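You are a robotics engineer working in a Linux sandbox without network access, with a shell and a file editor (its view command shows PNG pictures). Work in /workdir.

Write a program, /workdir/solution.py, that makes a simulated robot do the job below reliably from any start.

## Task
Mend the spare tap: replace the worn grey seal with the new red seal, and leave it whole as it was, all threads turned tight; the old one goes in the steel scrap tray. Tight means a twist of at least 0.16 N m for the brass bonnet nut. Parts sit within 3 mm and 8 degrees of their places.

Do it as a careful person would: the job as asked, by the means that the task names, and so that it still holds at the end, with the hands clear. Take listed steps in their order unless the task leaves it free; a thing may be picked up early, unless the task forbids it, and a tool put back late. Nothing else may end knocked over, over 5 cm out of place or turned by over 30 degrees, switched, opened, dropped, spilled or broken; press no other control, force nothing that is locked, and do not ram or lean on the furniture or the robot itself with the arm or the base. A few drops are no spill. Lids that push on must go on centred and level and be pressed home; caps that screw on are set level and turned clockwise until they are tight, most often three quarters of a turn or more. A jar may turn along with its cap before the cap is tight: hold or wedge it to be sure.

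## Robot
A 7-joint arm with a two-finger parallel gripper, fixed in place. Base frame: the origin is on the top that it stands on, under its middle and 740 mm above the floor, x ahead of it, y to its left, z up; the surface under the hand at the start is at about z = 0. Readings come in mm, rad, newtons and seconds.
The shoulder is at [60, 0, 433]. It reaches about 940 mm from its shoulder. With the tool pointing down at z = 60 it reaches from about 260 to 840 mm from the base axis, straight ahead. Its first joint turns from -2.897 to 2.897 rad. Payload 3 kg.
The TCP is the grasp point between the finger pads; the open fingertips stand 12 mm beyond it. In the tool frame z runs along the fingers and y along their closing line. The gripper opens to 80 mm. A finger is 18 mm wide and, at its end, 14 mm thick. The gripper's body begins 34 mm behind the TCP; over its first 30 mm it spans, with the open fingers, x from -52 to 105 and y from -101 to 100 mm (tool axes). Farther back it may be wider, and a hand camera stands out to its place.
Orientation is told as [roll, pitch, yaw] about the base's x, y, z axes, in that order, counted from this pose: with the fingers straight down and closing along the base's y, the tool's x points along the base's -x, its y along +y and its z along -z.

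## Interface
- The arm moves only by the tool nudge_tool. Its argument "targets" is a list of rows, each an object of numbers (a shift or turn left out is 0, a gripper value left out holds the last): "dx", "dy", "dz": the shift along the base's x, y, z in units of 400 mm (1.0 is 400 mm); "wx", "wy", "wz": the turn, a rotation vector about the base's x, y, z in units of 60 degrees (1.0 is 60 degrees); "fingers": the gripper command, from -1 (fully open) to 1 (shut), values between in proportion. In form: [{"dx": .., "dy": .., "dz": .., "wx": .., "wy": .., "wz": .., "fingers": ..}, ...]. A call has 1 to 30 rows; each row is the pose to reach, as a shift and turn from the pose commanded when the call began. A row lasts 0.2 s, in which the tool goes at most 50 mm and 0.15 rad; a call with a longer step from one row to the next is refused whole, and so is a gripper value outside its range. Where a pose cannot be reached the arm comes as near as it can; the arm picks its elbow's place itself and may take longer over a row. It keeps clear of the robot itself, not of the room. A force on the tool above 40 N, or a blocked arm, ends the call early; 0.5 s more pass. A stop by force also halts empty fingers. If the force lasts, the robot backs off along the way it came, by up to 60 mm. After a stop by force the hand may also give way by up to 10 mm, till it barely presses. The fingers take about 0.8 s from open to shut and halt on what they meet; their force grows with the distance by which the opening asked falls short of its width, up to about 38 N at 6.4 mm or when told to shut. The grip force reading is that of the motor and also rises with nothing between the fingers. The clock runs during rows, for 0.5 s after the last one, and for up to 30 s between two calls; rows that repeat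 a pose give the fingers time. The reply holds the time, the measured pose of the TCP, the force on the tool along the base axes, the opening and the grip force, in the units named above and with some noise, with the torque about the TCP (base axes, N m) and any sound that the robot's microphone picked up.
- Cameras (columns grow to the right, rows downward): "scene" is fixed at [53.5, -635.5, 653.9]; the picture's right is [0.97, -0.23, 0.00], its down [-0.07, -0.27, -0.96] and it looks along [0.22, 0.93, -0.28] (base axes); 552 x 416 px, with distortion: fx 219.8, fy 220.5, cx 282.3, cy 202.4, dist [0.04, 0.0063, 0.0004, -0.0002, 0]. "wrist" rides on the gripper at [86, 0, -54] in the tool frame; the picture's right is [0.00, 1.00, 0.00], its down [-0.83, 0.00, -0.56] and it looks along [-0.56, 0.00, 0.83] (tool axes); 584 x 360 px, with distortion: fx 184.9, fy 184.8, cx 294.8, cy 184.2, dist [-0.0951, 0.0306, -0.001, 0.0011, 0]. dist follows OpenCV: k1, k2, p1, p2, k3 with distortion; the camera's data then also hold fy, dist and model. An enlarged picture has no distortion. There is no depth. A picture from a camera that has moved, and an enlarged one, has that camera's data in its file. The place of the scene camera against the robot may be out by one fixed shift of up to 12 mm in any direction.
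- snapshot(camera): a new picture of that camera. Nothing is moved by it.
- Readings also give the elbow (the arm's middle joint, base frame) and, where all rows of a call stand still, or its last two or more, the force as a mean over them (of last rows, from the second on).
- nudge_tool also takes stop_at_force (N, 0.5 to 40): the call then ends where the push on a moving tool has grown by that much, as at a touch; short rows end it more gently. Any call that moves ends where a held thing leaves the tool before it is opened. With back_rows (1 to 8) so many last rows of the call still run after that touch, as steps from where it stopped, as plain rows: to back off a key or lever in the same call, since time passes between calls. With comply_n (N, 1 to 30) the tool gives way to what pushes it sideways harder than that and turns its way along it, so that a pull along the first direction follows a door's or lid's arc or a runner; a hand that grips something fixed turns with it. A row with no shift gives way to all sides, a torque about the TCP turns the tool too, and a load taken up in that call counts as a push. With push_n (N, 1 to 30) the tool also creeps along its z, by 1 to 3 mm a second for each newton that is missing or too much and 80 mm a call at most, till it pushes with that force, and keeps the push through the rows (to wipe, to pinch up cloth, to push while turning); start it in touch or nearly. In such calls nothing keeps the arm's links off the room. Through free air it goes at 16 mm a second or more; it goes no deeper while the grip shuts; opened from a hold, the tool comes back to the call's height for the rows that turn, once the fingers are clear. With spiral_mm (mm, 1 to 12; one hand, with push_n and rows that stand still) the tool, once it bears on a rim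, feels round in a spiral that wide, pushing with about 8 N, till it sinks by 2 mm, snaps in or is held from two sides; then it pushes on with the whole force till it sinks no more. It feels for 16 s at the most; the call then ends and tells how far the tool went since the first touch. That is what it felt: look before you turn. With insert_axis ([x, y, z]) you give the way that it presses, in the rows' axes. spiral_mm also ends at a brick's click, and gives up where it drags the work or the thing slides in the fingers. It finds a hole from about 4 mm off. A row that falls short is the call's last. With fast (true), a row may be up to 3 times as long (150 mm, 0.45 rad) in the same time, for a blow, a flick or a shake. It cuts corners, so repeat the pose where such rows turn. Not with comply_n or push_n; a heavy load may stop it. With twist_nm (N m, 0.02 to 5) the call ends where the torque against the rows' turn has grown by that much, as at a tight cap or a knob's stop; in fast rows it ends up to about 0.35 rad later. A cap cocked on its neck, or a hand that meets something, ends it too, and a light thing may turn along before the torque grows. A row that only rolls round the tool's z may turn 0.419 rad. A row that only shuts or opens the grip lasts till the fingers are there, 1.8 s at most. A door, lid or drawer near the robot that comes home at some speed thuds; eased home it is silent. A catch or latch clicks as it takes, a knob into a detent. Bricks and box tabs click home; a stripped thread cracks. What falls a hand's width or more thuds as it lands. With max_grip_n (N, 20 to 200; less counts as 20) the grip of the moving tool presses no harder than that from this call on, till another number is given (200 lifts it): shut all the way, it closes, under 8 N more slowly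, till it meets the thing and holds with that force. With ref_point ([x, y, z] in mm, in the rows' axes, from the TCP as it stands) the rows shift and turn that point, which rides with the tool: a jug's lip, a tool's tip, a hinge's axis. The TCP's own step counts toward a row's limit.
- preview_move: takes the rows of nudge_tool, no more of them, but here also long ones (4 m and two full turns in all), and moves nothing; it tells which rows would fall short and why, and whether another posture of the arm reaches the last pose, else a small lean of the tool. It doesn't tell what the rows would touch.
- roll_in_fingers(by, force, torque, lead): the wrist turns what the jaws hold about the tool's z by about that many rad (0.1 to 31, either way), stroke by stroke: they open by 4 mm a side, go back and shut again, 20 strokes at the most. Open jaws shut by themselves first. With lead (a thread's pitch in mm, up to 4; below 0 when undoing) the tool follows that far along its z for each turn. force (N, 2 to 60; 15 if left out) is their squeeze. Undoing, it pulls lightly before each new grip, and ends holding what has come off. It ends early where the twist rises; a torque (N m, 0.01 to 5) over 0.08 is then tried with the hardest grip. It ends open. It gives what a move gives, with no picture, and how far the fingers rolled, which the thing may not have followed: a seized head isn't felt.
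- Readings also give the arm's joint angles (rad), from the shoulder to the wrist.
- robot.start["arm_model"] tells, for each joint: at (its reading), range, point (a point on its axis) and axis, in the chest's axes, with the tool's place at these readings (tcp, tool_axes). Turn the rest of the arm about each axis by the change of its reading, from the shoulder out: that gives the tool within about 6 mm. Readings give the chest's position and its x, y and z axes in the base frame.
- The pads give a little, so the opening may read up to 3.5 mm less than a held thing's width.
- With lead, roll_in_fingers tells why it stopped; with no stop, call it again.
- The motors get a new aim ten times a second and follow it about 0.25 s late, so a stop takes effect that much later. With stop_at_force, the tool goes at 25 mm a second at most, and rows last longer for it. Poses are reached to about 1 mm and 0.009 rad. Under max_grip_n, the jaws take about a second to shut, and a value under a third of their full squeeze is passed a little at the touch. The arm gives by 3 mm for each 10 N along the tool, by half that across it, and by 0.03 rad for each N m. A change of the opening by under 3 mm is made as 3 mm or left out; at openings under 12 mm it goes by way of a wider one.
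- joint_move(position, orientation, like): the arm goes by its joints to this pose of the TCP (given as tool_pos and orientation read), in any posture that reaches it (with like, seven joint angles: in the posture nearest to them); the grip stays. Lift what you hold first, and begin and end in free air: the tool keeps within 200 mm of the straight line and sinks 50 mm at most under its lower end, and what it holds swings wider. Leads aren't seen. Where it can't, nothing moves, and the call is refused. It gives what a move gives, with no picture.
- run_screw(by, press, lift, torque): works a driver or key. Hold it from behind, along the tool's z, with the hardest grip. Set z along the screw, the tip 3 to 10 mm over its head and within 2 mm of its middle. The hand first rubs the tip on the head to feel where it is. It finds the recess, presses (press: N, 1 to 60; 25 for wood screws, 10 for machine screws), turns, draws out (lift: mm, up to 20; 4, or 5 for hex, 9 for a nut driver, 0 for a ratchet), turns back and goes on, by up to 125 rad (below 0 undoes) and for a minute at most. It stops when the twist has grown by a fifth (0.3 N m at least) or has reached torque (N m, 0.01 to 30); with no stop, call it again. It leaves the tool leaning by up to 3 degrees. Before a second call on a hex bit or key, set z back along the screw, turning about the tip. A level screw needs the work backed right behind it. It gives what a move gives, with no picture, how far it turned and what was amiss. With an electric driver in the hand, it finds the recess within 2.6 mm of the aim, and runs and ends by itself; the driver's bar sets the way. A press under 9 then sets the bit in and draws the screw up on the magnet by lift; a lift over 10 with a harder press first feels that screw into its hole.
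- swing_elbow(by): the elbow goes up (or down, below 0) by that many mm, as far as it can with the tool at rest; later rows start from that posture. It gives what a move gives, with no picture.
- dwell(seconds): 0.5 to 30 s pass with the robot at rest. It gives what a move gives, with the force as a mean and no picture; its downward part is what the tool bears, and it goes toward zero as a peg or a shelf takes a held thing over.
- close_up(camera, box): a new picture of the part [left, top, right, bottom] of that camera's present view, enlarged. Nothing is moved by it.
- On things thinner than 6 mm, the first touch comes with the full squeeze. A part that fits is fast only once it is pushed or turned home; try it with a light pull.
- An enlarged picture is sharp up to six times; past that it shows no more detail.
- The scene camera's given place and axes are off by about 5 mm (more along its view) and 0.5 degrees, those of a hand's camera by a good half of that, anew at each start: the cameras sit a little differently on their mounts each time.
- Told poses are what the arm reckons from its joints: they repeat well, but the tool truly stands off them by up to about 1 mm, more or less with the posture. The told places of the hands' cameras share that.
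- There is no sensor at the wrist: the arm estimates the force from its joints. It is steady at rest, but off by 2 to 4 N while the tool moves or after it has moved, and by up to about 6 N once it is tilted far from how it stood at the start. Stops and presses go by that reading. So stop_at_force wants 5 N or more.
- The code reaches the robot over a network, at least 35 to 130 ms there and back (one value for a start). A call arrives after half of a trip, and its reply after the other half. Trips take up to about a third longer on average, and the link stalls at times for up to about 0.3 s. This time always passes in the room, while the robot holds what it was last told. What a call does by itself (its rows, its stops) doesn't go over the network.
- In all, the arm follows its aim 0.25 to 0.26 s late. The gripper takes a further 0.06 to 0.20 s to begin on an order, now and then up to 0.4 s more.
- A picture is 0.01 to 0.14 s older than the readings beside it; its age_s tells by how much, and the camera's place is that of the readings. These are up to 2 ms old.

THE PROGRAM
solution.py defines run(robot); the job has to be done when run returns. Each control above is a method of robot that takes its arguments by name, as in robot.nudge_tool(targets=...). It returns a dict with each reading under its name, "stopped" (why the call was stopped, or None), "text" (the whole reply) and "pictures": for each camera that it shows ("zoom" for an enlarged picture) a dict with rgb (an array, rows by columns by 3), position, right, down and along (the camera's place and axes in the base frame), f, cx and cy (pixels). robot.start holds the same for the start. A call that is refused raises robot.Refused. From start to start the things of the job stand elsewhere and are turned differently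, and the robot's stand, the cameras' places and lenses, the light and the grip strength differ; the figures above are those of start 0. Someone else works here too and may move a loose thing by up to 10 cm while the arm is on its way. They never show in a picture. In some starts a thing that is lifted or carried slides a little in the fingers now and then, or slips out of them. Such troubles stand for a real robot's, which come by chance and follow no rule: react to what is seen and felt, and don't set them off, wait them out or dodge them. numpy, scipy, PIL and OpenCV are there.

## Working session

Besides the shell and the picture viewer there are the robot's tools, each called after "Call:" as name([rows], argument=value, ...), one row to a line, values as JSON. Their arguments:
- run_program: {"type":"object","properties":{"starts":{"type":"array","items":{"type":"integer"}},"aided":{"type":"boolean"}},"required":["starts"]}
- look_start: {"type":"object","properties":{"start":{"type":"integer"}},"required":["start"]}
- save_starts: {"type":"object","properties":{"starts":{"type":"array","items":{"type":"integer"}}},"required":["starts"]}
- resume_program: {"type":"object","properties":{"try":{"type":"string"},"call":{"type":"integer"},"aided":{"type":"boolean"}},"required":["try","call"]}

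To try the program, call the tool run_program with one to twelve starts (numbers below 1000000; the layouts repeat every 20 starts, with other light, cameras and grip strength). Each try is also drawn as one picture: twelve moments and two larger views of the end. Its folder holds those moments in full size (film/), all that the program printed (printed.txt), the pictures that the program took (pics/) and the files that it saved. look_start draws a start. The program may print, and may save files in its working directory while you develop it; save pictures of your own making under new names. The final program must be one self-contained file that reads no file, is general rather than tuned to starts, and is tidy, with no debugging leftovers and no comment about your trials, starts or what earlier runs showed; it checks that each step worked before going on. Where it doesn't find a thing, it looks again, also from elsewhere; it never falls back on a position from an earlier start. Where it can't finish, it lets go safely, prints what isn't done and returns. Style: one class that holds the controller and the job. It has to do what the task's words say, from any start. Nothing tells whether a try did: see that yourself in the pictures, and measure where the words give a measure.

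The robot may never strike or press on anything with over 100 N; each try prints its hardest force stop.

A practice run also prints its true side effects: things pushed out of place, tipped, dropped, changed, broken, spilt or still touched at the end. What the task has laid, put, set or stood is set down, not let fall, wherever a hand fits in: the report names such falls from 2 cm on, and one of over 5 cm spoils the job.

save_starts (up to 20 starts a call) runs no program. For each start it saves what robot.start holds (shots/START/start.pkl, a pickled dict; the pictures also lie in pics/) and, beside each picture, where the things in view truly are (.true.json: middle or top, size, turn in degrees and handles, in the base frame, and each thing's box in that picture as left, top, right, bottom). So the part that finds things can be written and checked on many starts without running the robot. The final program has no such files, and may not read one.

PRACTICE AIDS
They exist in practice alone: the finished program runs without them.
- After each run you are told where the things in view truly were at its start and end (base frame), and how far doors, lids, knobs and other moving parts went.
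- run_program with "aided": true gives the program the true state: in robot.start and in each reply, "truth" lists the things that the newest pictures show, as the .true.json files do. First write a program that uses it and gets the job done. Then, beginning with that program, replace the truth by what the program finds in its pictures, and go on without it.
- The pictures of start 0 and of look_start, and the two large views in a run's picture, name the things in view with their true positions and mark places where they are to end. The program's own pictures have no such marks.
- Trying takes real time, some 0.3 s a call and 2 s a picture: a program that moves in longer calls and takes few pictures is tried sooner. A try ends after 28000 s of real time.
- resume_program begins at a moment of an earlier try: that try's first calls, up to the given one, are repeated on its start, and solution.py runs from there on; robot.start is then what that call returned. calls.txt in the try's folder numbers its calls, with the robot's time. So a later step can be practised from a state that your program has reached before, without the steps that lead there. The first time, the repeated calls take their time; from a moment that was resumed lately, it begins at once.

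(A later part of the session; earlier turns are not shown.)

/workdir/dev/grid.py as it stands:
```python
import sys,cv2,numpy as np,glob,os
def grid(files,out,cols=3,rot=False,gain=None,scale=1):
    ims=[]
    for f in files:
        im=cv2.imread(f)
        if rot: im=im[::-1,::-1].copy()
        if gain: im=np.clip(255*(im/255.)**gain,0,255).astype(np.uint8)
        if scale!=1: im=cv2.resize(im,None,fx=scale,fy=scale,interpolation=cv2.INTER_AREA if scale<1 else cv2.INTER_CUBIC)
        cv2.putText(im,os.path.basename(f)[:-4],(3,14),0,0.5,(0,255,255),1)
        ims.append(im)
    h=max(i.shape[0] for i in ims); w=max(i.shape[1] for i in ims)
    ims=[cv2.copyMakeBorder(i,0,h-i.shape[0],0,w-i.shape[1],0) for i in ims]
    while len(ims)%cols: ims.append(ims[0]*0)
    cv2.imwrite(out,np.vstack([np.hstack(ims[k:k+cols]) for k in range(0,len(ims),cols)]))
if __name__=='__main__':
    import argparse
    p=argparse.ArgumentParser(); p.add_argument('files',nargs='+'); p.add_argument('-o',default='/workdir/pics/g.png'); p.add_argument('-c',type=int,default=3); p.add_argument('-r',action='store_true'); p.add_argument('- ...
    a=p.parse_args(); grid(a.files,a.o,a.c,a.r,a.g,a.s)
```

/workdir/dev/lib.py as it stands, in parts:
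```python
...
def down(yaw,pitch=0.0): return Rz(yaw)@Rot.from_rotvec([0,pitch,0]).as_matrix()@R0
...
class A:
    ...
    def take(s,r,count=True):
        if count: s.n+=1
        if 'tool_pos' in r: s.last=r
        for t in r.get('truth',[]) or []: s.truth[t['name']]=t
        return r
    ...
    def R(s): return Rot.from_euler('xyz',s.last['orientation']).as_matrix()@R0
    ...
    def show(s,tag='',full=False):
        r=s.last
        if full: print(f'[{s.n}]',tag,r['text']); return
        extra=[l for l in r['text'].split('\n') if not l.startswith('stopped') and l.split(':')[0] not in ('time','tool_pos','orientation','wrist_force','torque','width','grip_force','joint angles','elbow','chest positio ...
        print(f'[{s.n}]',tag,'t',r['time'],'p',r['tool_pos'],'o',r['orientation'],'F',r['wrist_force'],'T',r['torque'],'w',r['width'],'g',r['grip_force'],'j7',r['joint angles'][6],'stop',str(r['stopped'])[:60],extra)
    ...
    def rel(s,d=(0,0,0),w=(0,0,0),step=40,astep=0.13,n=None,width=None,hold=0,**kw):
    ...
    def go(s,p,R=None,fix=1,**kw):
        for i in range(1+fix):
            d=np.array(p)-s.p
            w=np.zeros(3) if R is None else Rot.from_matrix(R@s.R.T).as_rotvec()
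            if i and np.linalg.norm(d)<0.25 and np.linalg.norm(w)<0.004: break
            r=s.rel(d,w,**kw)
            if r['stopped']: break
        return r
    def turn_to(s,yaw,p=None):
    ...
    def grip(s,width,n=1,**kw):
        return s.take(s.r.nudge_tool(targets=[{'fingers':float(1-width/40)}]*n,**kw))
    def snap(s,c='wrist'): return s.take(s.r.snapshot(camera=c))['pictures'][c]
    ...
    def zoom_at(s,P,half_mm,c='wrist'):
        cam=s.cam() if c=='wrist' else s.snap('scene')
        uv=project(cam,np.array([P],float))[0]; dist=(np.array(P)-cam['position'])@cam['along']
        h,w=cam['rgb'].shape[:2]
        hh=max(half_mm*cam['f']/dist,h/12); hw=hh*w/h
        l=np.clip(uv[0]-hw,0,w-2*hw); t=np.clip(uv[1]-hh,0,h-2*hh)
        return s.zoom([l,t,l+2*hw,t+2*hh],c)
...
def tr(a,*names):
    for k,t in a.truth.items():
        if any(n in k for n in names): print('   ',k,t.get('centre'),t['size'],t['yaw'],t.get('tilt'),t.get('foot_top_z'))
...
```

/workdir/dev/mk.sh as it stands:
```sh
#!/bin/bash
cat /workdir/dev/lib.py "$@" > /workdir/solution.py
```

```bash
cd /workdir; head -42 runs/009_start20/printed.txt | cut -c1-170; python3 dev/grid.py $(ls runs/009_start20/pics/*zoom.png | tail -n 11 | head -9) -g 0.7 -c 3 -s 0.8
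```

```text
[1]  t 248.9 p [550.9, 64.8, 135.4] o [-0.002, 0.0, 1.921] F [0.1, 0.7, -2.0] T [-0.19, 0.05, 0.06] w 79.6 g 0.0 j7 -1.087 stop None ['5.87 times; it has an f, cx and cy 
[8] touch t 259.4 p [550.1, 64.7, 100.2] o [0.0, 0.002, 0.352] F [1.1, -0.3, -1.1] T [-0.07, 0.08, 0.15] w 44.5 g 0.1 j7 0.382 stop None []
[10]  t 260.9 p [550.0, 64.6, 101.4] o [0.0, 0.002, 0.344] F [0.1, 1.1, -0.8] T [-0.24, 0.05, 0.07] w 44.5 g 0.1 j7 0.387 stop None []
[11] grip t 262.3 p [549.9, 64.8, 101.4] o [0.002, -0.006, 0.344] F [-2.0, 1.7, -0.7] T [0.0, 0.05, 0.17] w 37.1 g 19.4 j7 0.391 stop None ['mean force: [-1.17, 2.15, -1.
[14] pull t 263.6 p [549.9, 64.8, 101.4] o [0.003, -0.006, 0.344] F [-0.8, 1.7, -5.8] T [-0.01, 0.03, 0.14] w 37.1 g 18.7 j7 0.389 stop None ['mean force: [-0.27, 2.51, -
[15] pull t 264.8 p [549.9, 64.8, 101.4] o [0.003, -0.006, 0.344] F [0.9, 3.2, -12.7] T [-0.69, -0.3, -0.15] w 37.1 g 18.9 j7 0.387 stop None ['mean force: [1.09, 2.79, -
[16] pull t 265.9 p [549.9, 64.8, 101.5] o [0.003, -0.006, 0.344] F [2.7, 2.8, -18.1] T [-0.19, -0.05, 0.1] w 37.1 g 19.0 j7 0.387 stop None ['mean force: [2.61, 3.11, -1
[17] pull t 267.1 p [549.9, 64.8, 101.5] o [0.003, -0.006, 0.344] F [4.6, 3.9, -24.0] T [-0.58, -0.3, -0.05] w 37.4 g 18.8 j7 0.386 stop None ['mean force: [4.72, 3.54, -
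[18] pull t 268.3 p [549.9, 64.7, 101.5] o [0.003, -0.006, 0.344] F [6.8, 4.0, -29.2] T [-0.44, -0.27, -0.01] w 37.1 g 18.3 j7 0.386 stop None ['mean force: [6.95, 3.93, 
[19] pull t 269.4 p [549.9, 64.7, 101.6] o [0.005, -0.005, 0.344] F [9.1, 4.4, -34.6] T [-0.38, -0.24, 0.02] w 37.1 g 18.7 j7 0.384 stop None ['mean force: [9.1, 4.35, -3
[20]  t 270.3 p [551.1, 64.8, 106.8] o [0.002, -0.009, 0.345] F [-2.6, 0.2, 8.1] T [-0.2, 0.0, 0.07] w 27.5 g 14.4 j7 0.377 stop stopped in row 2: the force on the tool p
    new red seal [391.0, 67.0, 5.0] [28.0, 27.0, 9.0] 91.0 0 [0.0, 9.0]
    worn grey seal [550.0, 65.0, 97.0] [28.0, 27.0, 9.0] -73.0 1 [92.0, 101.0]
[26] down t 277.3 p [517.4, -44.9, 20.4] o [0.0, 0.002, 0.349] F [-0.6, -0.3, 0.3] T [-0.15, -0.04, 0.24] w 26.9 g 18.0 j7 0.344 stop stopped in row 5: the force on the t
    new red seal [391.0, 67.0, 5.0] [28.0, 27.0, 9.0] 91.0 0 [0.0, 9.0]
    worn grey seal [517.0, -45.0, 9.0] [28.0, 27.0, 9.0] -74.0 0 [4.0, 13.0]
[37] touch t 289.2 p [391.3, 67.2, 13.1] o [-0.002, 0.007, 0.356] F [1.0, 0.6, 1.5] T [-0.13, 0.06, 0.16] w 50.0 g 0.1 j7 1.374 stop stopped in row 8: the force on the to
[40] grip t 292.9 p [390.0, 67.0, 14.0] o [-0.005, -0.005, 0.347] F [-0.4, -1.6, -0.3] T [0.08, -0.1, 0.07] w 22.1 g 17.2 j7 1.435 stop None ['mean force: [-0.39, -1.27, 
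[41]  t 294.1 p [390.0, 66.9, 44.0] o [-0.005, -0.004, 0.347] F [1.9, -0.4, -1.8] T [-0.05, 0.37, -0.02] w 21.8 g 17.4 j7 1.299 stop None ['stops so far: 1, the hardest a
    new red seal [391.0, 67.0, 34.0] [28.0, 27.0, 9.0] 92.0 0 [30.0, 39.0]
    worn grey seal [517.0, -45.0, 9.0] [28.0, 27.0, 9.0] -74.0 0 [4.0, 13.0]
    new red seal [551.0, 66.0, 121.0] [28.0, 27.0, 9.0] 92.0 0 [116.0, 125.0]
    worn grey seal [517.0, -45.0, 9.0] [28.0, 27.0, 9.0] -74.0 0 [4.0, 13.0]
[48] push t 301.5 p [549.6, 65.4, 128.0] o [0.003, 0.0, 0.35] F [-1.1, 0.2, -0.2] T [-0.1, -0.16, 0.04] w 21.8 g 17.2 j7 0.333 stop None ['mean force: [-1.09, 0.34, -0.22
[49] push t 302.6 p [549.8, 65.2, 125.8] o [0.003, 0.0, 0.35] F [-0.3, 0.0, -1.0] T [-0.12, -0.01, 0.11] w 21.8 g 17.6 j7 0.337 stop None ['mean force: [-0.4, 0.01, -1.08
[50] push t 303.8 p [549.7, 65.5, 124.1] o [0.001, 0.0, 0.35] F [-0.3, 1.1, 0.1] T [-0.27, 0.02, 0.14] w 21.8 g 17.8 j7 0.34 stop None ['mean force: [-0.31, 1.0, 0.26]', 
[51] push t 305.0 p [549.9, 64.9, 123.6] o [0.001, 0.0, 0.35] F [-1.8, -0.6, 3.8] T [-0.27, -0.05, 0.14] w 21.8 g 17.5 j7 0.342 stop None ['mean force: [-1.84, -0.58, 3.9
[52] push t 306.7 p [549.4, 64.9, 122.9] o [-0.004, -0.003, 0.346] F [-2.0, 0.1, 8.7] T [-0.3, -0.07, 0.18] w 26.2 g 19.8 j7 0.356 stop None ['mean force: [-1.86, -0.14, 
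    new red seal [551.0, 65.0, 113.0] [28.0, 27.0, 9.0] 92.0 0 [109.0, 118.0]
    worn grey seal [517.0, -45.0, 9.0] [28.0, 27.0, 9.0] -74.0 0 [4.0, 13.0]
[64] grip t 318.5 p [339.9, -160.0, 34.3] o [0.003, -0.002, 0.344] F [-0.8, -1.0, -0.4] T [-0.07, 0.01, 0.03] w 26.9 g 37.1 j7 0.846 stop None ['mean force: [-0.91, -0.9,
    blue tap cartridge [453.0, -33.0, 182.0] [28.0, 32.0, 66.0] -69.0 2 [148.0, 215.0]
[70] push t 325.3 p [456.3, -31.4, 181.0] o [-0.008, -0.026, 0.356] F [-0.7, -0.2, 0.6] T [-0.06, 0.04, 0.09] w 26.5 g 36.7 j7 2.044 stop None ['mean force: [-0.78, -0.01
[71] push t 326.5 p [456.3, -31.5, 179.2] o [-0.008, -0.026, 0.356] F [-0.9, 0.9, 0.4] T [-0.16, 0.0, 0.12] w 26.5 g 36.2 j7 2.04 stop None ['mean force: [-0.74, 0.99, 0.
[72] push t 327.6 p [456.5, -31.5, 176.9] o [-0.009, -0.026, 0.358] F [0.4, 1.9, 0.7] T [-0.31, 0.16, 0.1] w 26.5 g 36.7 j7 2.035 stop None ['mean force: [0.52, 1.7, 0.61
[73] push t 328.8 p [456.3, -31.3, 175.0] o [-0.009, -0.026, 0.356] F [0.7, -1.1, 1.1] T [0.01, 0.26, 0.08] w 26.5 g 36.4 j7 1.997 stop None ['mean force: [0.8, -0.6, 0.9
[74] push t 330.0 p [456.4, -31.4, 173.2] o [-0.009, -0.026, 0.358] F [0.4, 0.1, 0.8] T [-0.13, 0.26, 0.07] w 26.5 g 36.3 j7 1.993 stop None ['mean force: [0.39, 0.09, 0.
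[75] push t 331.1 p [456.4, -31.1, 170.9] o [-0.009, -0.026, 0.356] F [0.2, 0.3, -0.1] T [-0.23, 0.19, 0.16] w 26.5 g 36.1 j7 1.988 stop None ['mean force: [0.03, 0.48, -
[76] push t 332.3 p [456.5, -31.4, 169.1] o [-0.009, -0.026, 0.356] F [-0.7, 0.2, -0.4] T [-0.21, 0.01, 0.17] w 26.5 g 36.7 j7 1.983 stop None ['mean force: [-0.68, 0.2, 
[77] push t 333.5 p [456.3, -31.8, 167.2] o [-0.009, -0.026, 0.358] F [-0.7, -0.6, 0.2] T [-0.14, 0.06, 0.12] w 26.5 g 36.7 j7 1.932 stop None ['mean force: [-0.81, -0.49
[78] push t 334.6 p [456.2, -31.9, 165.2] o [-0.009, -0.026, 0.356] F [-0.4, 1.1, -0.2] T [-0.29, 0.07, 0.07] w 26.5 g 36.8 j7 1.927 stop None ['mean force: [-0.48, 1.1, 
[79] push t 335.8 p [456.2, -31.8, 163.0] o [-0.009, -0.026, 0.356] F [-1.5, -1.1, -0.2] T [-0.03, -0.07, 0.2] w 26.5 g 36.9 j7 1.922 stop None ['mean force: [-1.5, -0.82
```

View /workdir/pics/g.png

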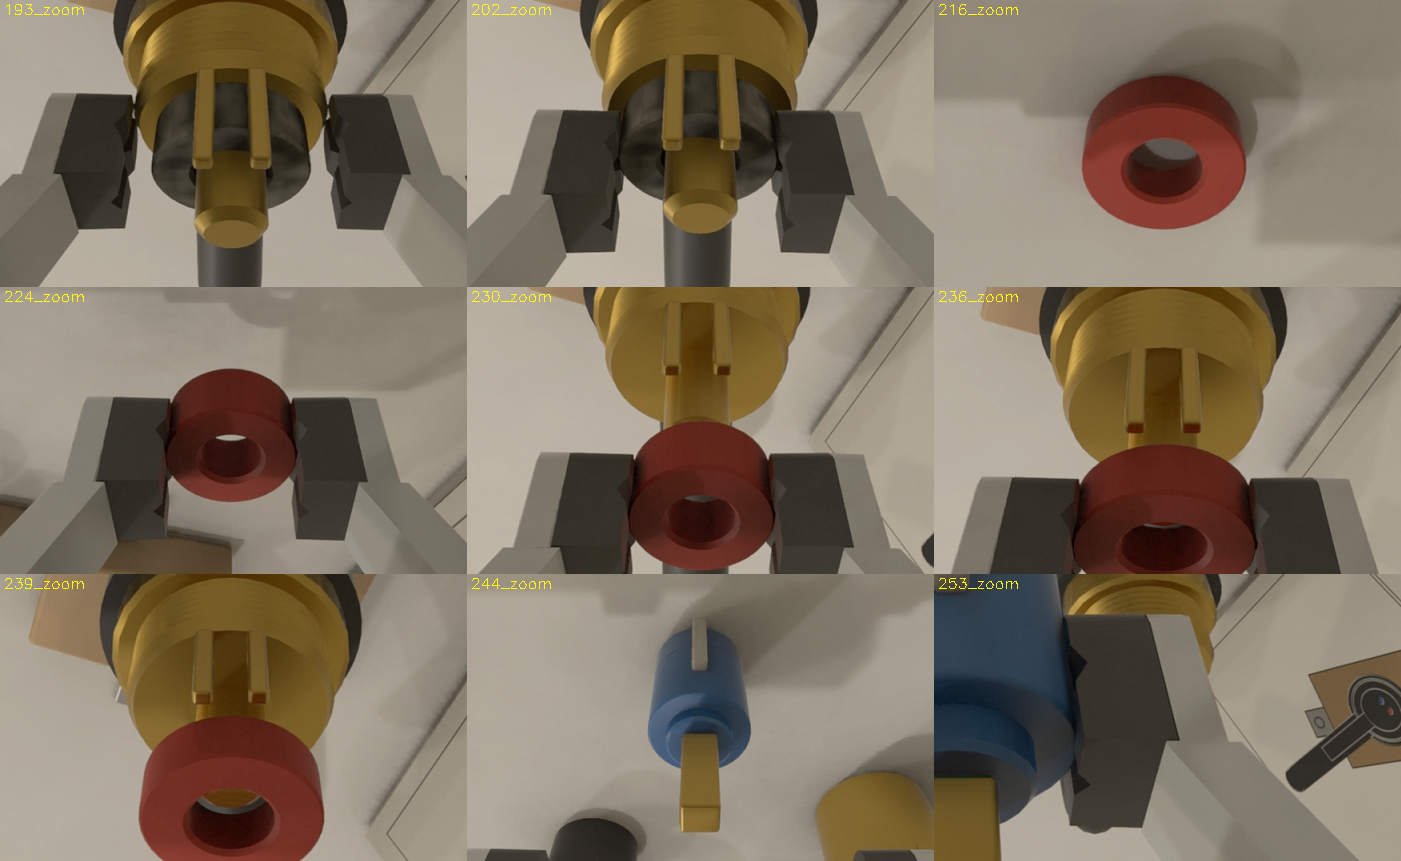

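```bash
cd /workdir; cat > dev/e7.py <<'EOF'
def run(robot):
    a=A(robot); c=a.p.copy(); Rc=a.R.copy()
    def mv(p,R,tag,**kw):
        nonlocal c,Rc
        p=np.array(p,float); r=a.rel(p-c,Rot.from_matrix(R@Rc.T).as_rotvec(),**kw); c,Rc=p,R
        rep(tag)
    def rep(tag):
        r=a.last
        print(tag,r['time'],'e',np.round(a.p-c,1),np.round(Rot.from_matrix(a.R@Rc.T).as_rotvec()*1000),'F',r['wrist_force'],'T',r['torque'],'q',np.round(r['joint angles'],2),r['stopped'] or '')
    D=down(0.35)
    mv([550,65,330],D,'far'); mv([550,65,220],D,'down')
    for i in range(2): mv([550,65,220],D,'zero')
    for i in range(3): mv([550.5+i/2,65,220],D,'x+.5')
    for i in range(3): mv([551-i/2,65,220],D,'x-.5')
    mv([550,65,200],D,'slowdown',n=10,hold=3); a.take(robot.dwell(seconds=1)); rep('dwell')
    mv([550,65,220],D,'slowup',n=10,hold=3)
    mv([400,-170,220],D,'over'); mv([400,-170,30],D,'low'); mv([400,-170,220],D,'up'); mv([340,-100,220],D,'over');mv([340,-100,30],D,'low');mv([340,-100,220],D,'up')
    mv([550,65,220],D,'back')
    a.take(robot.swing_elbow(by=300)); rep('swing'); print(a.last['text'])
    mv([340,-100,220],D,'over');mv([340,-100,30],D,'low');mv([340,-100,220],D,'up')
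    az=np.arctan2(65,490)
    c=np.array([550,65,220.]);a.take(robot.joint_move(position=list(c),orientation=[0,0,0.35],like=[az,0.3,0,2.3,0,0.5,az-0.35])); rep('jm'); print(a.last['text'])
    mv([550,65,200],D,'slowdown',n=10,hold=3)
    print(robot.preview_move(targets=[dict(dx=-0.8,dy=-0.3,dz=-0.46)])['text'])
    print(robot.preview_move(targets=[dict(dx=0.75,dy=-0.3,dz=-0.46)]))
EOF
dev/mk.sh dev/e7.py
```

```text
(no output)
```

Call:
run_program(starts=[40], aided=true)

```text
start 40: the program ran to its end; ended at 47 s after 28 calls; force stops 0; side effects: none; picture: runs/010_start40/film.png
truly, at the start (base frame, mm): new red seal middle [391.0, 67.0, 5.0], turned 91.0 degrees; black tap handle middle [579.0, 76.0, 163.0], turned -70.0 degrees; black shroud middle [550.0, 65.0, 109.0], turned -70.0 degrees; scrap top [517.0, -45.0, 4.0], turned 71.0 degrees; leaflet middle [442.0, 249.0, 133.0], turned 0.0 degrees; steel scrap tray middle [517.0, -45.0, 11.0], turned 71.0 degrees
truly, at the end (base frame, mm): new red seal middle [391.0, 67.0, 5.0], turned 91.0 degrees; black tap handle middle [579.0, 76.0, 163.0], turned -70.0 degrees; black shroud middle [550.0, 65.0, 109.0], turned -70.0 degrees; scrap top [517.0, -45.0, 4.0], turned 71.0 degrees; steel scrap tray middle [517.0, -45.0, 11.0], turned 71.0 degrees; leaflet middle [442.0, 249.0, 133.0], turned 0.0 degrees
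.0]
out of reach, approached as far as the arm can: row 1
chest position: [-0.0, 0.0, 433.1]
chest axes: [[1.0, 0.0, 0.0], [0.0, 1.0, 0.0], [0.0, 0.0, 1.0]]
over 36.1 e [0.  0.3 0.2] [ 2.  1. -3.] F [0.1, 0.2, -0.4] T [0.05, 0.24, -0.06] q [ 0.08 -0.28 -0.55  3.03 -0.4   0.38 -0.43] 
low 38.8 e [ 1.  -0.4  0.1] [ 2.  1. -3.] F [-0.6, 0.0, 0.5] T [-0.03, -0.09, 0.08] q [ 0.05  0.7  -0.12  2.5   2.11  0.09 -2.49] 
up 41.5 e [ 0.8  0.2 -0.3] [ 0.  0. -4.] F [-0.2, -1.2, 0.0] T [0.14, 0.0, -0.07] q [ 0.35 -0.34 -0.9   3.01 -0.67  0.43 -0.24] 
jm 43.5 e [ 0.8  0.4 -0.2] [-1.  4.  1.] F [-0.4, -1.3, 0.9] T [0.1, -0.05, 0.01] q [ 0.26  0.22 -0.12  2.42  0.05  0.51 -0.26] 
time: 43.5
tool_pos: [550.8, 65.4, 219.8]
orientation: [0.0, 0.004, 0.351]
wrist_force: [-0.4, -1.3, 0.9]
torque: [0.1, -0.05, 0.01]
width: 80.0
grip_force: 0.1
joint angles: [0.26, 0.223, -0.122, 2.416, 0.052, 0.51, -0.257]
elbow: [207.0, 28.9, 722.9]
chest position: [-0.0, 0.1, 433.1]
chest axes: [[1.0, 0.0002, 0.0], [-0.0002, 1.0, 0.0], [0.0, 0.0, 1.0]]
slowdown 46.7 e [0.8 0.4 0.1] [-1.  2.  1.] F [0.0, -0.1, 0.0] T [-0.08, 0.15, 0.07] q [ 0.26  0.27 -0.11  2.41  0.07  0.46 -0.26] 
would fall short: row 1 (row 1: the arm would meet the robot's body; short by 29.0 mm and 0.0 rad; no clear posture reaches the last pose from here; it does with the tool turned by [-0.175, 0.489, 0.0] rad about the base axes)
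{'stopped': None, 'text': 'would fall short: row 1 (row 1: the arm is stretched; short by 17.0 mm and 0.0 rad; no clear posture reaches the last pose from here)', 'would fall short': 'row 1 (row 1: the arm is stretched; short by 17.0 mm and 0.0 rad; no clear posture reaches the last pose from here)', 'truth': [{'name': 'new red seal', 'centre': [391.0, 67.0, 5.0], 'size': [28.0, 27.0, 9.0], 'yaw': 91.0, 'tilt': 0, 'foot_top_z': [0.0, 9.0]}, {'name': 'black tap handle', 'centre': [579.0, 76.0, 163.0], 'size': [36.0, 98.0, 24.0], 'yaw': -70.0, 'tilt': 4, 'foot_top_z': [147.0, 178.0]}, {'name': 'black shroud', 'centre': [550.0, 65.0, 109.0], 'size': [53.0, 53.0, 83.0], 'yaw': -70.0, 'tilt': 0, 'foot_top_z': [67.0, 150.0]}, {'name': 'scrap', 'top': [517.0, -45.0, 4.0], 'size': [104.0, 84.0], 'yaw': 71.0}, {'name': 'steel scrap tray', 'centre': [517.0, -45.0, 11.0], 'size': [110.0, 90.0, 22.0], 'yaw': 71.0, 'tilt': 0, 'foot_top_z': [0.0, 22.0]}, {'name': 'leaflet', 'centre': [442.0, 249.0, 133.0], 'size': [420.0, 193.0, 265.0], 'yaw': 0.0, 'tilt': 0, 'foot_top_z': [0.0, 265.0]}], 'pictures': {}}
```

```bash
cd /workdir; cat runs/010_start40/printed.txt | head -27
```

```text
far 1.2 e [-0.4  0.   0.1] [1. 5. 1.] F [-0.2, -1.4, -0.1] T [0.09, -0.06, 0.15] q [ 0.13 -0.02 -0.    2.37  0.    0.79 -0.22] 
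down 2.5 e [-0.1  0.  -0.2] [ 1.  3. -1.] F [-1.1, -0.3, 0.0] T [-0.03, -0.02, -0.04] q [ 0.13  0.22  0.    2.42  0.    0.51 -0.22] 
zero 3.2 e [-0.2 -0.1 -0.1] [ 1.  3. -1.] F [-1.0, -0.4, 0.1] T [-0.02, -0.02, -0.02] q [ 0.13  0.22  0.    2.42  0.    0.51 -0.22] 
zero 4.0 e [-0.2  0.  -0.1] [ 1.  3. -1.] F [-1.0, -0.3, 0.0] T [-0.01, 0.0, -0.01] q [ 0.13  0.22  0.    2.42  0.    0.51 -0.22] 
x+.5 4.8 e [-0.2  0.2 -0.2] [ 1.  3. -1.] F [-0.8, -0.3, 0.9] T [-0.05, 0.0, 0.0] q [ 0.13  0.22  0.    2.42  0.    0.51 -0.22] 
x+.5 5.5 e [-0.6  0.1  0. ] [ 1.  3. -1.] F [-0.7, -0.2, 0.8] T [-0.04, 0.05, 0.0] q [ 0.13  0.22  0.    2.42  0.    0.51 -0.22] 
x+.5 6.3 e [-0.2 -0.3  0.1] [ 1.  3. -2.] F [-0.4, -0.5, 0.8] T [-0.02, 0.08, 0.0] q [ 0.13  0.22  0.    2.41  0.    0.51 -0.22] 
x-.5 7.1 e [ 0.3 -0.1  0.2] [ 1.  3. -1.] F [-0.5, -0.7, 0.8] T [-0.03, 0.07, 0.01] q [ 0.13  0.22  0.    2.41  0.    0.51 -0.22] 
x-.5 7.8 e [ 0.3 -0.3  0.1] [ 1.  3. -3.] F [-0.7, -0.4, 1.0] T [-0.07, 0.05, -0.01] q [ 0.13  0.22  0.    2.42  0.    0.51 -0.22] 
x-.5 8.6 e [ 0.7 -0.2  0. ] [ 1.  3. -1.] F [-0.6, -0.4, 1.0] T [-0.05, 0.02, -0.03] q [ 0.13  0.22  0.    2.42  0.    0.51 -0.22] 
slowdown 11.7 e [ 0.1 -0.2  0. ] [ 1.  3. -1.] F [-0.6, -1.0, 1.2] T [0.03, -0.01, 0.12] q [ 0.13  0.27  0.    2.42  0.    0.46 -0.22] 
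dwell 13.3 e [ 0.1 -0.2  0.1] [ 1.  3. -1.] F [-0.6, -1.1, 1.2] T [0.02, -0.01, 0.1] q [ 0.13  0.27  0.    2.42  0.    0.46 -0.22] 
slowup 16.4 e [-0.2 -0.3  0.2] [ 1.  3. -1.] F [-0.2, -0.9, -0.8] T [0.15, 0.11, -0.17] q [ 0.13  0.22  0.    2.42  0.    0.51 -0.22] 
over 19.2 e [0.7 0.3 0.1] [ 1.  3. -1.] F [-1.3, -1.3, -0.2] T [0.08, 0.02, 0.21] q [-0.2  -0.04 -0.26  2.79 -0.02  0.39 -0.79] 
low 21.5 e [-0.2  0.  -0.2] [ 1.  3. -1.] F [-0.5, 0.2, 0.6] T [-0.07, 0.09, 0.15] q [-0.46  0.68  0.06  2.59  0.32 -0.13 -1.07] 
up 23.1 e [-0.5  0.7  0.1] [ 1.  3. -1.] F [-0.9, -0.7, -0.8] T [0.08, -0.07, -0.1] q [-0.15 -0.04 -0.32  2.79 -0.03  0.39 -0.79] 
over 24.6 e [-0.3  0.3 -0.2] [-6. -0. -3.] F [0.6, -1.9, -0.7] T [0.24, 0.2, 0.04] q [ 0.09 -0.28 -0.57  3.03 -0.44  0.38 -0.4 ] 
low 27.2 e [ 0.6 -0.2  0.1] [ 2.  1. -3.] F [-1.2, -1.2, 0.2] T [0.1, -0.16, 0.08] q [ 0.04  0.69 -0.11  2.49  2.12  0.08 -2.51] 
up 30.0 e [-0.5  0.4  0.3] [ 1. -2. -3.] F [-0.9, -0.8, 0.2] T [0.16, -0.02, 0.05] q [ 0.33 -0.34 -0.88  3.01 -0.66  0.43 -0.25] 
back 32.1 e [-0.1  0.9 -0.2] [ 1.  3. -3.] F [-0.8, -1.2, -0.9] T [0.02, 0.01, 0.05] q [ 0.87  0.29 -0.7   2.41  0.37  0.54 -0.48] 
swing 33.4 e [0.  0.2 0. ] [ 0.  0. -3.] F [-0.4, -0.4, -1.0] T [0.06, 0.02, 0.11] q [ 0.48  0.23 -0.34  2.42  0.16  0.51 -0.33] 
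time: 33.4
tool_pos: [550.0, 65.2, 220.0]
orientation: [0.0, 0.0, 0.347]
wrist_force: [-0.4, -0.4, -1.0]
torque: [0.06, 0.02, 0.11]
width: 80.0
```

```bash
cd /workdir; cat > dev/e8.py <<'EOF'
def home(a,p,yaw):
    az=np.arctan2(p[1],p[0]-60)
    a.take(a.r.joint_move(position=list(map(float,p)),orientation=[0,0,yaw],like=[az,0.22,0,2.42,0,0.5,az-yaw])); print('home',a.last['joint angles'])
def push(a,zend,fmax,tag='push',d=2):
    while a.p[2]>zend:
        a.rel((0,0,-d),hold=2); a.show(tag)
        if a.last['wrist_force'][2]>fmax: break
def run(robot):
    a=A(robot); a.snap(); a.show()
    x,y=550,65; yaw=np.radians(20); D=down(yaw)
    a.turn_to(yaw,[x,y,135]); a.grip(36); a.go([x,y,110],D,step=10)
    push(a,100,5,'touch',1)
    a.rel((0,0,3)); a.show()
    a.grip(25.5); a.show('grip'); a.zoom_at([x,y,97],25)
    for i in range(6):
        a.rel((0,0,2),hold=2); a.show('pull')
    a.rel((0,0,30),step=10); a.show(); a.zoom_at(a.p-[0,0,8],25); tr(a,'grey')
    a.go([x,y,200],D,fix=0); a.go([517,-45,200],D,fix=0); a.go([517,-45,22],D)
    push(a,12,4,'down'); a.grip(36); a.rel((0,0,60)); a.snap(); tr(a,'grey')
    a.go([517,-45,200],D,fix=0); a.go([391,67,200],D,fix=0); a.go([391,67,60],D,width=40)
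    a.go([391,67,13.5],D); a.grip(25.5); a.show('grip')
    a.rel((0,0,30),step=10); a.show(); a.zoom_at(a.p-[0,0,8],25); tr(a,'red')
    a.go([391,67,200],D,fix=0); home(a,[x,y,200],yaw); a.go([x,y,126],D); a.zoom_at([x,y,110],25);tr(a,'red')
    push(a,103,10)
    a.zoom_at([x,y,97],25); a.grip(36); a.rel((0,0,30)); a.zoom_at([x,y,97],25);tr(a,'red')
    a.go([x,y,200],D,fix=0); a.go([339.7,-159.7,200],D,fix=0); a.go([339.7,-159.7,90],D,width=60)
    a.go([339.7,-159.7,33.5],D,step=20); a.grip(0,max_grip_n=200); a.show('grip')
    a.go([339.7,-159.7,200],D,fix=0); home(a,[x,y,200],yaw); a.go([x,y,148],D); a.zoom_at([x,y,110],25);tr(a,'cart')
    push(a,130,12)
    a.zoom_at([x,y,97],25); a.grip(45); a.rel((0,0,45)); a.zoom_at([x,y,117],35);tr(a,'red','cart')
    a.go([x,y,200],D,fix=0); a.go([380,-70.3,200],D,fix=0,width=70); a.go([380,-70.3,56],D,step=20); a.grip(0); a.show('grip')
    a.go([380,-70.3,240],D,fix=0); home(a,[x,y,240],yaw); a.go([x,y,200],D); a.snap(); tr(a,'nut'); a.rel((0,0,-40),n=20,stop_at_force=8); a.show()
    push(a,130,8)
    a.zoom_at([x,y,97],25); tr(a,'nut')
EOF
dev/mk.sh dev/e8.py
```

```text
(no output)
```

Call:
resume_program(try="008_start20", call=154, aided=true)

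```text
start 20: the program ran to its end; ended at 374 s after 110 calls; force stops 1, the hardest at 40 N; side effects: tr bonnet is still touched; picture: runs/011_start20/film.png
truly, at the start (base frame, mm): new red seal middle [391.0, 67.0, 5.0], turned 91.0 degrees; black tap handle middle [579.0, 76.0, 163.0], turned -70.0 degrees; black shroud middle [550.0, 65.0, 109.0], turned -70.0 degrees; scrap top [517.0, -45.0, 4.0], turned 71.0 degrees; leaflet middle [442.0, 249.0, 133.0], turned 0.0 degrees
truly, at the end (base frame, mm): blue tap cartridge middle [547.0, 64.0, 147.0], turned -70.0 degrees; black tap handle middle [468.0, -158.0, 12.0], turned -69.0 degrees; brass bonnet nut middle [549.0, 65.0, 123.0], turned -146.0 degrees; black shroud middle [559.0, -170.0, 41.0], turned -69.0 degrees; worn grey seal middle [517.0, -44.0, 9.0], turned -70.0 degrees; scrap top [517.0, -45.0, 4.0], turned 71.0 degrees; steel scrap tray middle [517.0, -45.0, 11.0], turned 71.0 degrees; leaflet middle [442.0, 249.0, 133.0], turned 0.0 degrees
 109.0] [28.0, 27.0, 9.0] 92.0 0 [105.0, 114.0]
    blue tap cartridge [547.0, 64.0, 147.0] [28.0, 32.0, 66.0] -70.0 0 [114.0, 180.0]
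[95] grip t 355.2 p [379.3, -70.6, 55.6] o [0.0, 0.0, 0.344] F [1.8, 1.4, -1.1] T [-0.25, 0.27, 0.03] w 44.2 g 36.9 j7 -0.686 stop None ['mean force: [1.82, 0.7, -0.93]', 'stops so far: 1, the hardest at 40 N']
home [0.099, 0.171, 0.031, 2.417, -0.014, 0.555, -0.209]
    brass bonnet nut [550.0, 64.0, 175.0] [45.0, 45.0, 62.0] -146.0 0 [143.0, 206.0]
[101]  t 364.8 p [549.8, 64.7, 160.0] o [-0.002, 0.004, 0.352] F [0.3, 1.4, -1.9] T [-0.1, 0.06, 0.15] w 44.2 g 36.6 j7 -0.195 stop None ['stops so far: 1, the hardest at 40 N']
[102] push t 366.0 p [549.3, 64.6, 158.1] o [-0.002, 0.004, 0.352] F [-0.3, 0.1, -1.2] T [-0.02, 0.0, 0.1] w 44.2 g 37.2 j7 -0.195 stop None ['mean force: [-0.22, -0.01, -1.35]', 'stops so far: 1, the hardest at 40 N']
[103] push t 367.2 p [549.6, 64.8, 156.2] o [-0.002, 0.004, 0.352] F [0.8, 0.2, -1.4] T [-0.05, 0.07, 0.09] w 44.2 g 36.4 j7 -0.195 stop None ['mean force: [0.76, 0.26, -1.4]', 'stops so far: 1, the hardest at 40 N']
[104] push t 368.3 p [549.5, 64.5, 153.8] o [-0.002, 0.004, 0.352] F [0.7, -0.9, -1.6] T [0.01, 0.04, 0.11] w 44.2 g 37.1 j7 -0.195 stop None ['mean force: [0.01, -0.82, -1.59]', 'stops so far: 1, the hardest at 40 N']
[105] push t 369.5 p [549.2, 64.8, 152.1] o [-0.002, 0.004, 0.352] F [0.9, 1.7, -2.2] T [-0.22, 0.03, 0.09] w 44.2 g 36.8 j7 -0.194 stop None ['mean force: [0.78, 1.67, -2.29]', 'stops so far: 1, the hardest at 40 N']
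[106] push t 370.7 p [549.3, 64.8, 150.1] o [-0.002, 0.004, 0.352] F [0.5, 1.4, -1.6] T [-0.26, 0.03, 0.07] w 44.2 g 36.9 j7 -0.194 stop None ['mean force: [0.47, 1.27, -1.64]', 'stops so far: 1, the hardest at 40 N']
[107] push t 371.8 p [549.7, 64.9, 148.5] o [-0.002, 0.004, 0.352] F [0.6, 1.1, -2.0] T [-0.28, -0.02, 0.05] w 44.2 g 37.1 j7 -0.194 stop None ['mean force: [0.68, 1.01, -1.97]', 'stops so far: 1, the hardest at 40 N']
[108] push t 373.0 p [549.4, 64.9, 147.6] o [-0.002, 0.004, 0.352] F [-1.0, -0.2, 4.3] T [-0.15, -0.03, 0.08] w 44.2 g 37.0 j7 -0.195 stop None ['mean force: [-1.03, -0.27, 3.77]', 'stops so far: 1, the hardest at 40 N']
[109] push t 374.2 p [549.5, 65.0, 147.5] o [-0.002, 0.004, 0.352] F [-2.8, -0.5, 9.3] T [-0.15, 0.04, 0.06] w 43.9 g 37.8 j7 -0.194 stop None ['mean force: [-2.89, -0.36, 9.08]', 'stops so far: 1, the hardest at 40 N']
    brass bonnet nut [549.0, 65.0, 123.0] [45.0, 45.0, 62.0] -146.0 1 [91.0, 154.0]
```

```bash
cd /workdir; cat runs/011_start20/printed.txt | sed -E "s/ o \[[^]]*\]//; s/ j7 [-0-9.]*//; s/ stop None//; s/'mean force: \[[^]]*\]',?//; s/ t [0-9.]* / /" | cut -c1-150; python3 dev/grid.py $(ls runs/011_start20/pics/*zoom.png | tail -n 10) -g 0.7 -c 4 -s 0.7
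```

```text
[1]  p [550.7, 64.9, 135.5] F [0.1, 0.7, -2.0] T [-0.19, 0.05, 0.06] w 79.6 g 0.2 ['5.87 times; it has an f, cx and cy of its own']
[8] touch p [550.4, 64.7, 109.3] F [0.8, -0.1, -0.9] T [-0.04, 0.12, 0.06] w 36.0 g 0.1 []
[9] touch p [550.6, 64.6, 108.3] F [0.9, -0.3, -1.7] T [-0.02, 0.17, 0.11] w 36.0 g 0.1 []
[10] touch p [550.3, 64.6, 107.3] F [0.5, 0.6, -1.4] T [-0.08, 0.11, 0.08] w 36.0 g 0.1 []
[11] touch p [550.4, 64.9, 105.9] F [-0.2, 0.6, -1.2] T [-0.16, 0.05, 0.06] w 36.0 g 0.1 []
[12] touch p [550.6, 64.9, 105.0] F [-0.3, 0.7, -1.8] T [-0.16, 0.01, 0.05] w 36.0 g 0.0 []
[13] touch p [550.6, 64.6, 104.3] F [-1.1, 1.0, 0.1] T [-0.16, -0.02, 0.06] w 36.0 g 0.0 []
[14] touch p [550.6, 64.7, 104.2] F [-1.4, 1.0, 2.1] T [-0.12, 0.0, 0.06] w 36.0 g 0.3 []
[15] touch p [550.6, 64.7, 104.1] F [-2.6, 0.7, 4.6] T [-0.09, 0.0, 0.08] w 36.0 g 0.7 []
[16] touch p [550.6, 64.8, 104.0] F [-3.5, 0.4, 7.5] T [-0.09, 0.02, 0.07] w 36.0 g 0.5 []
[17]  p [550.6, 64.8, 104.1] F [-0.8, 1.2, -0.3] T [-0.17, -0.03, 0.04] w 36.0 g 0.1 []
[18] grip p [550.6, 64.8, 104.3] F [-1.1, 1.1, -0.2] T [-0.17, -0.04, 0.04] w 35.4 g 34.1 []
[21] pull p [550.5, 64.6, 105.4] F [2.6, 0.0, -0.5] T [-0.23, -0.05, 0.03] w 27.5 g 11.4 []
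[22] pull p [549.7, 64.8, 106.0] F [1.5, 0.9, -2.9] T [-0.21, -0.02, 0.04] w 27.5 g 11.3 []
[23] pull p [549.9, 64.8, 107.5] F [0.0, 1.4, -9.3] T [-0.14, -0.12, 0.06] w 27.5 g 11.0 []
[24] pull p [550.0, 65.0, 109.8] F [-0.6, -0.5, -7.6] T [0.01, -0.14, -0.02] w 27.5 g 11.4 []
[25] pull p [549.8, 64.9, 111.7] F [0.6, 0.3, -8.7] T [0.0, 0.0, 0.0] w 27.5 g 11.5 []
[26] pull p [549.9, 65.0, 116.4] F [0.8, 0.2, -7.9] T [-0.1, 0.01, -0.03] w 27.5 g 11.2 []
[27]  p [550.1, 64.6, 146.1] F [0.2, 1.1, -1.3] T [-0.21, -0.03, -0.21] w 27.5 g 11.4 []
    worn grey seal [550.0, 65.0, 137.0] [28.0, 27.0, 9.0] -70.0 0 [132.0, 142.0]
[33] down p [517.3, -44.4, 21.0] F [-0.8, 0.3, -0.5] T [-0.09, -0.05, 0.11] w 27.5 g 11.3 []
[34] down p [517.4, -44.3, 18.4] F [-0.7, 2.3, 0.2] T [-0.32, -0.05, 0.23] w 27.5 g 11.2 []
[35] down p [517.7, -44.7, 17.8] F [-1.5, 1.4, 2.7] T [-0.19, -0.1, 0.25] w 27.5 g 11.7 []
[36] down p [517.8, -44.6, 17.8] F [-3.2, 1.6, 8.6] T [-0.15, -0.06, 0.22] w 27.5 g 11.1 []
    worn grey seal [517.0, -44.0, 9.0] [28.0, 27.0, 9.0] -70.0 0 [4.0, 13.0]
[46] grip p [391.3, 66.9, 13.3] F [-0.4, 1.1, 0.1] T [-0.26, -0.05, 0.06] w 25.8 g 1.6 []
[47]  p [391.7, 67.1, 43.1] F [-1.2, 1.9, -1.4] T [-0.3, -0.07, -0.02] w 25.8 g 1.9 []
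    new red seal [391.0, 67.0, 34.0] [28.0, 27.0, 9.0] 92.0 0 [30.0, 39.0]
home [0.122, 0.269, 0.007, 2.419, 0.002, 0.454, -0.218]
    new red seal [550.0, 65.0, 117.0] [28.0, 27.0, 9.0] 92.0 1 [112.0, 122.0]
[54] push p [550.2, 65.0, 123.5] F [0.2, 1.7, 0.0] T [-0.31, 0.05, 0.07] w 25.8 g 1.5 []
[55] push p [550.3, 65.0, 122.5] F [0.1, 1.4, 3.1] T [-0.26, 0.12, 0.11] w 25.8 g 2.5 []
[56] push p [550.4, 65.3, 120.7] F [-1.3, -0.2, 3.7] T [-0.11, 0.03, 0.16] w 26.2 g 2.7 []
[57] push p [550.2, 65.0, 119.0] F [1.4, 0.9, 2.4] T [-0.12, 0.18, 0.16] w 26.5 g 4.0 []
[58] push p [550.6, 64.9, 118.0] F [0.3, -0.4, 5.3] T [-0.11, 0.15, 0.15] w 26.5 g 3.6 []
[59] push p [550.7, 65.2, 116.5] F [0.4, 0.9, 7.7] T [-0.07, 0.14, 0.13] w 26.5 g 3.5 []
[60] push p [550.5, 65.3, 115.1] F [1.5, 0.8, 8.0] T [-0.24, 0.13, 0.16] w 26.5 g 3.9 []
[61] push p [550.9, 65.1, 112.9] F [-0.7, 2.7, 7.6] T [-0.28, 0.03, 0.11] w 26.5 g 4.7 []
[62] push p [550.7, 65.1, 110.8] F [-0.1, 0.3, 6.7] T [-0.2, 0.0, 0.14] w 26.5 g 3.1 []
[63] push p [550.7, 64.9, 108.8] F [-1.9, 1.3, 8.4] T [-0.14, -0.07, 0.16] w 26.5 g 4.2 []
[64] push p [550.4, 65.0, 106.6] F [-1.1, -0.3, 8.2] T [-0.14, -0.12, 0.22] w 26.5 g 3.3 []
[65] push p [550.6, 65.1, 105.3] F [-1.1, 1.1, 1.3] T [-0.25, -0.09, 0.2] w 26.5 g 4.6 stop stopped in row 3: the force on the tool passed its limit a
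[66] push p [550.6, 65.1, 105.3] F [-2.9, 0.8, 5.7] T [-0.24, -0.03, 0.17] w 26.5 g 3.7 [ 'stops so far: 1, the hardest at 40 N']
[67] push p [550.6, 65.1, 105.3] F [-5.4, 0.5, 10.9] T [-0.25, -0.04, 0.19] w 26.5 g 4.2 [ 'stops so far: 1, the hardest at 40 N']
    new red seal [551.0, 65.0, 110.0] [28.0, 27.0, 9.0] 92.0 1 [106.0, 115.0]
[78] grip p [339.6, -159.8, 33.4] F [-2.1, -0.8, -0.1] T [0.07, -0.24, 0.18] w 26.5 g 37.1 [ 'stops so far: 1, the hardest at 40 N']
home [0.147, 0.271, -0.012, 2.417, 0.014, 0.456, -0.23]
    blue tap cartridge [547.0, 64.0, 147.0] [28.0, 32.0, 66.0] -70.0 0 [114.0, 181.0]
[84] push p [550.2, 65.1, 147.9] F [-4.3, 0.2, 3.9] T [-0.2, -0.29, 0.2] w 26.5 g 36.6 [ 'stops so far: 1, the hardest at 40 N']
[85] push p [550.3, 65.1, 147.9] F [-6.2, 0.0, 9.6] T [-0.18, -0.21, 0.19] w 26.5 g 37.7 [ 'stops so far: 1, the hardest at 40 N']
[86] push p [550.4, 65.1, 147.6] F [-7.8, -0.3, 13.5] T [-0.2, -0.13, 0.21] w 26.5 g 37.3 [ 'stops so far: 1, the hardest at 40 N']
    new red seal [551.0, 65.0, 109.0] [28.0, 27.0, 9.0] 92.0 0 [105.0, 114.0]
    blue tap cartridge [547.0, 64.0, 147.0] [28.0, 32.0, 66.0] -70.0 0 [114.0, 180.0]
[95] grip p [379.3, -70.6, 55.6] F [1.8, 1.4, -1.1] T [-0.25, 0.27, 0.03] w 44.2 g 36.9 [ 'stops so far: 1, the hardest at 40 N']
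home [0.099, 0.171, 0.031, 2.417, -0.014, 0.555, -0.209]
    brass bonnet nut [550.0, 64.0, 175.0] [45.0, 45.0, 62.0] -146.0 0 [143.0, 206.0]
[101]  p [549.8, 64.7, 160.0] F [0.3, 1.4, -1.9] T [-0.1, 0.06, 0.15] w 44.2 g 36.6 ['stops so far: 1, the hardest at 40 N']
[102] push p [549.3, 64.6, 158.1] F [-0.3, 0.1, -1.2] T [-0.02, 0.0, 0.1] w 44.2 g 37.2 [ 'stops so far: 1, the hardest at 40 N']
[103] push p [549.6, 64.8, 156.2] F [0.8, 0.2, -1.4] T [-0.05, 0.07, 0.09] w 44.2 g 36.4 [ 'stops so far: 1, the hardest at 40 N']
[104] push p [549.5, 64.5, 153.8] F [0.7, -0.9, -1.6] T [0.01, 0.04, 0.11] w 44.2 g 37.1 [ 'stops so far: 1, the hardest at 40 N']
[105] push p [549.2, 64.8, 152.1] F [0.9, 1.7, -2.2] T [-0.22, 0.03, 0.09] w 44.2 g 36.8 [ 'stops so far: 1, the hardest at 40 N']
[106] push p [549.3, 64.8, 150.1] F [0.5, 1.4, -1.6] T [-0.26, 0.03, 0.07] w 44.2 g 36.9 [ 'stops so far: 1, the hardest at 40 N']
[107] push p [549.7, 64.9, 148.5] F [0.6, 1.1, -2.0] T [-0.28, -0.02, 0.05] w 44.2 g 37.1 [ 'stops so far: 1, the hardest at 40 N']
[108] push p [549.4, 64.9, 147.6] F [-1.0, -0.2, 4.3] T [-0.15, -0.03, 0.08] w 44.2 g 37.0 [ 'stops so far: 1, the hardest at 40 N']
[109] push p [549.5, 65.0, 147.5] F [-2.8, -0.5, 9.3] T [-0.15, 0.04, 0.06] w 43.9 g 37.8 [ 'stops so far: 1, the hardest at 40 N']
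    brass bonnet nut [549.0, 65.0, 123.0] [45.0, 45.0, 62.0] -146.0 1 [91.0, 154.0]
```

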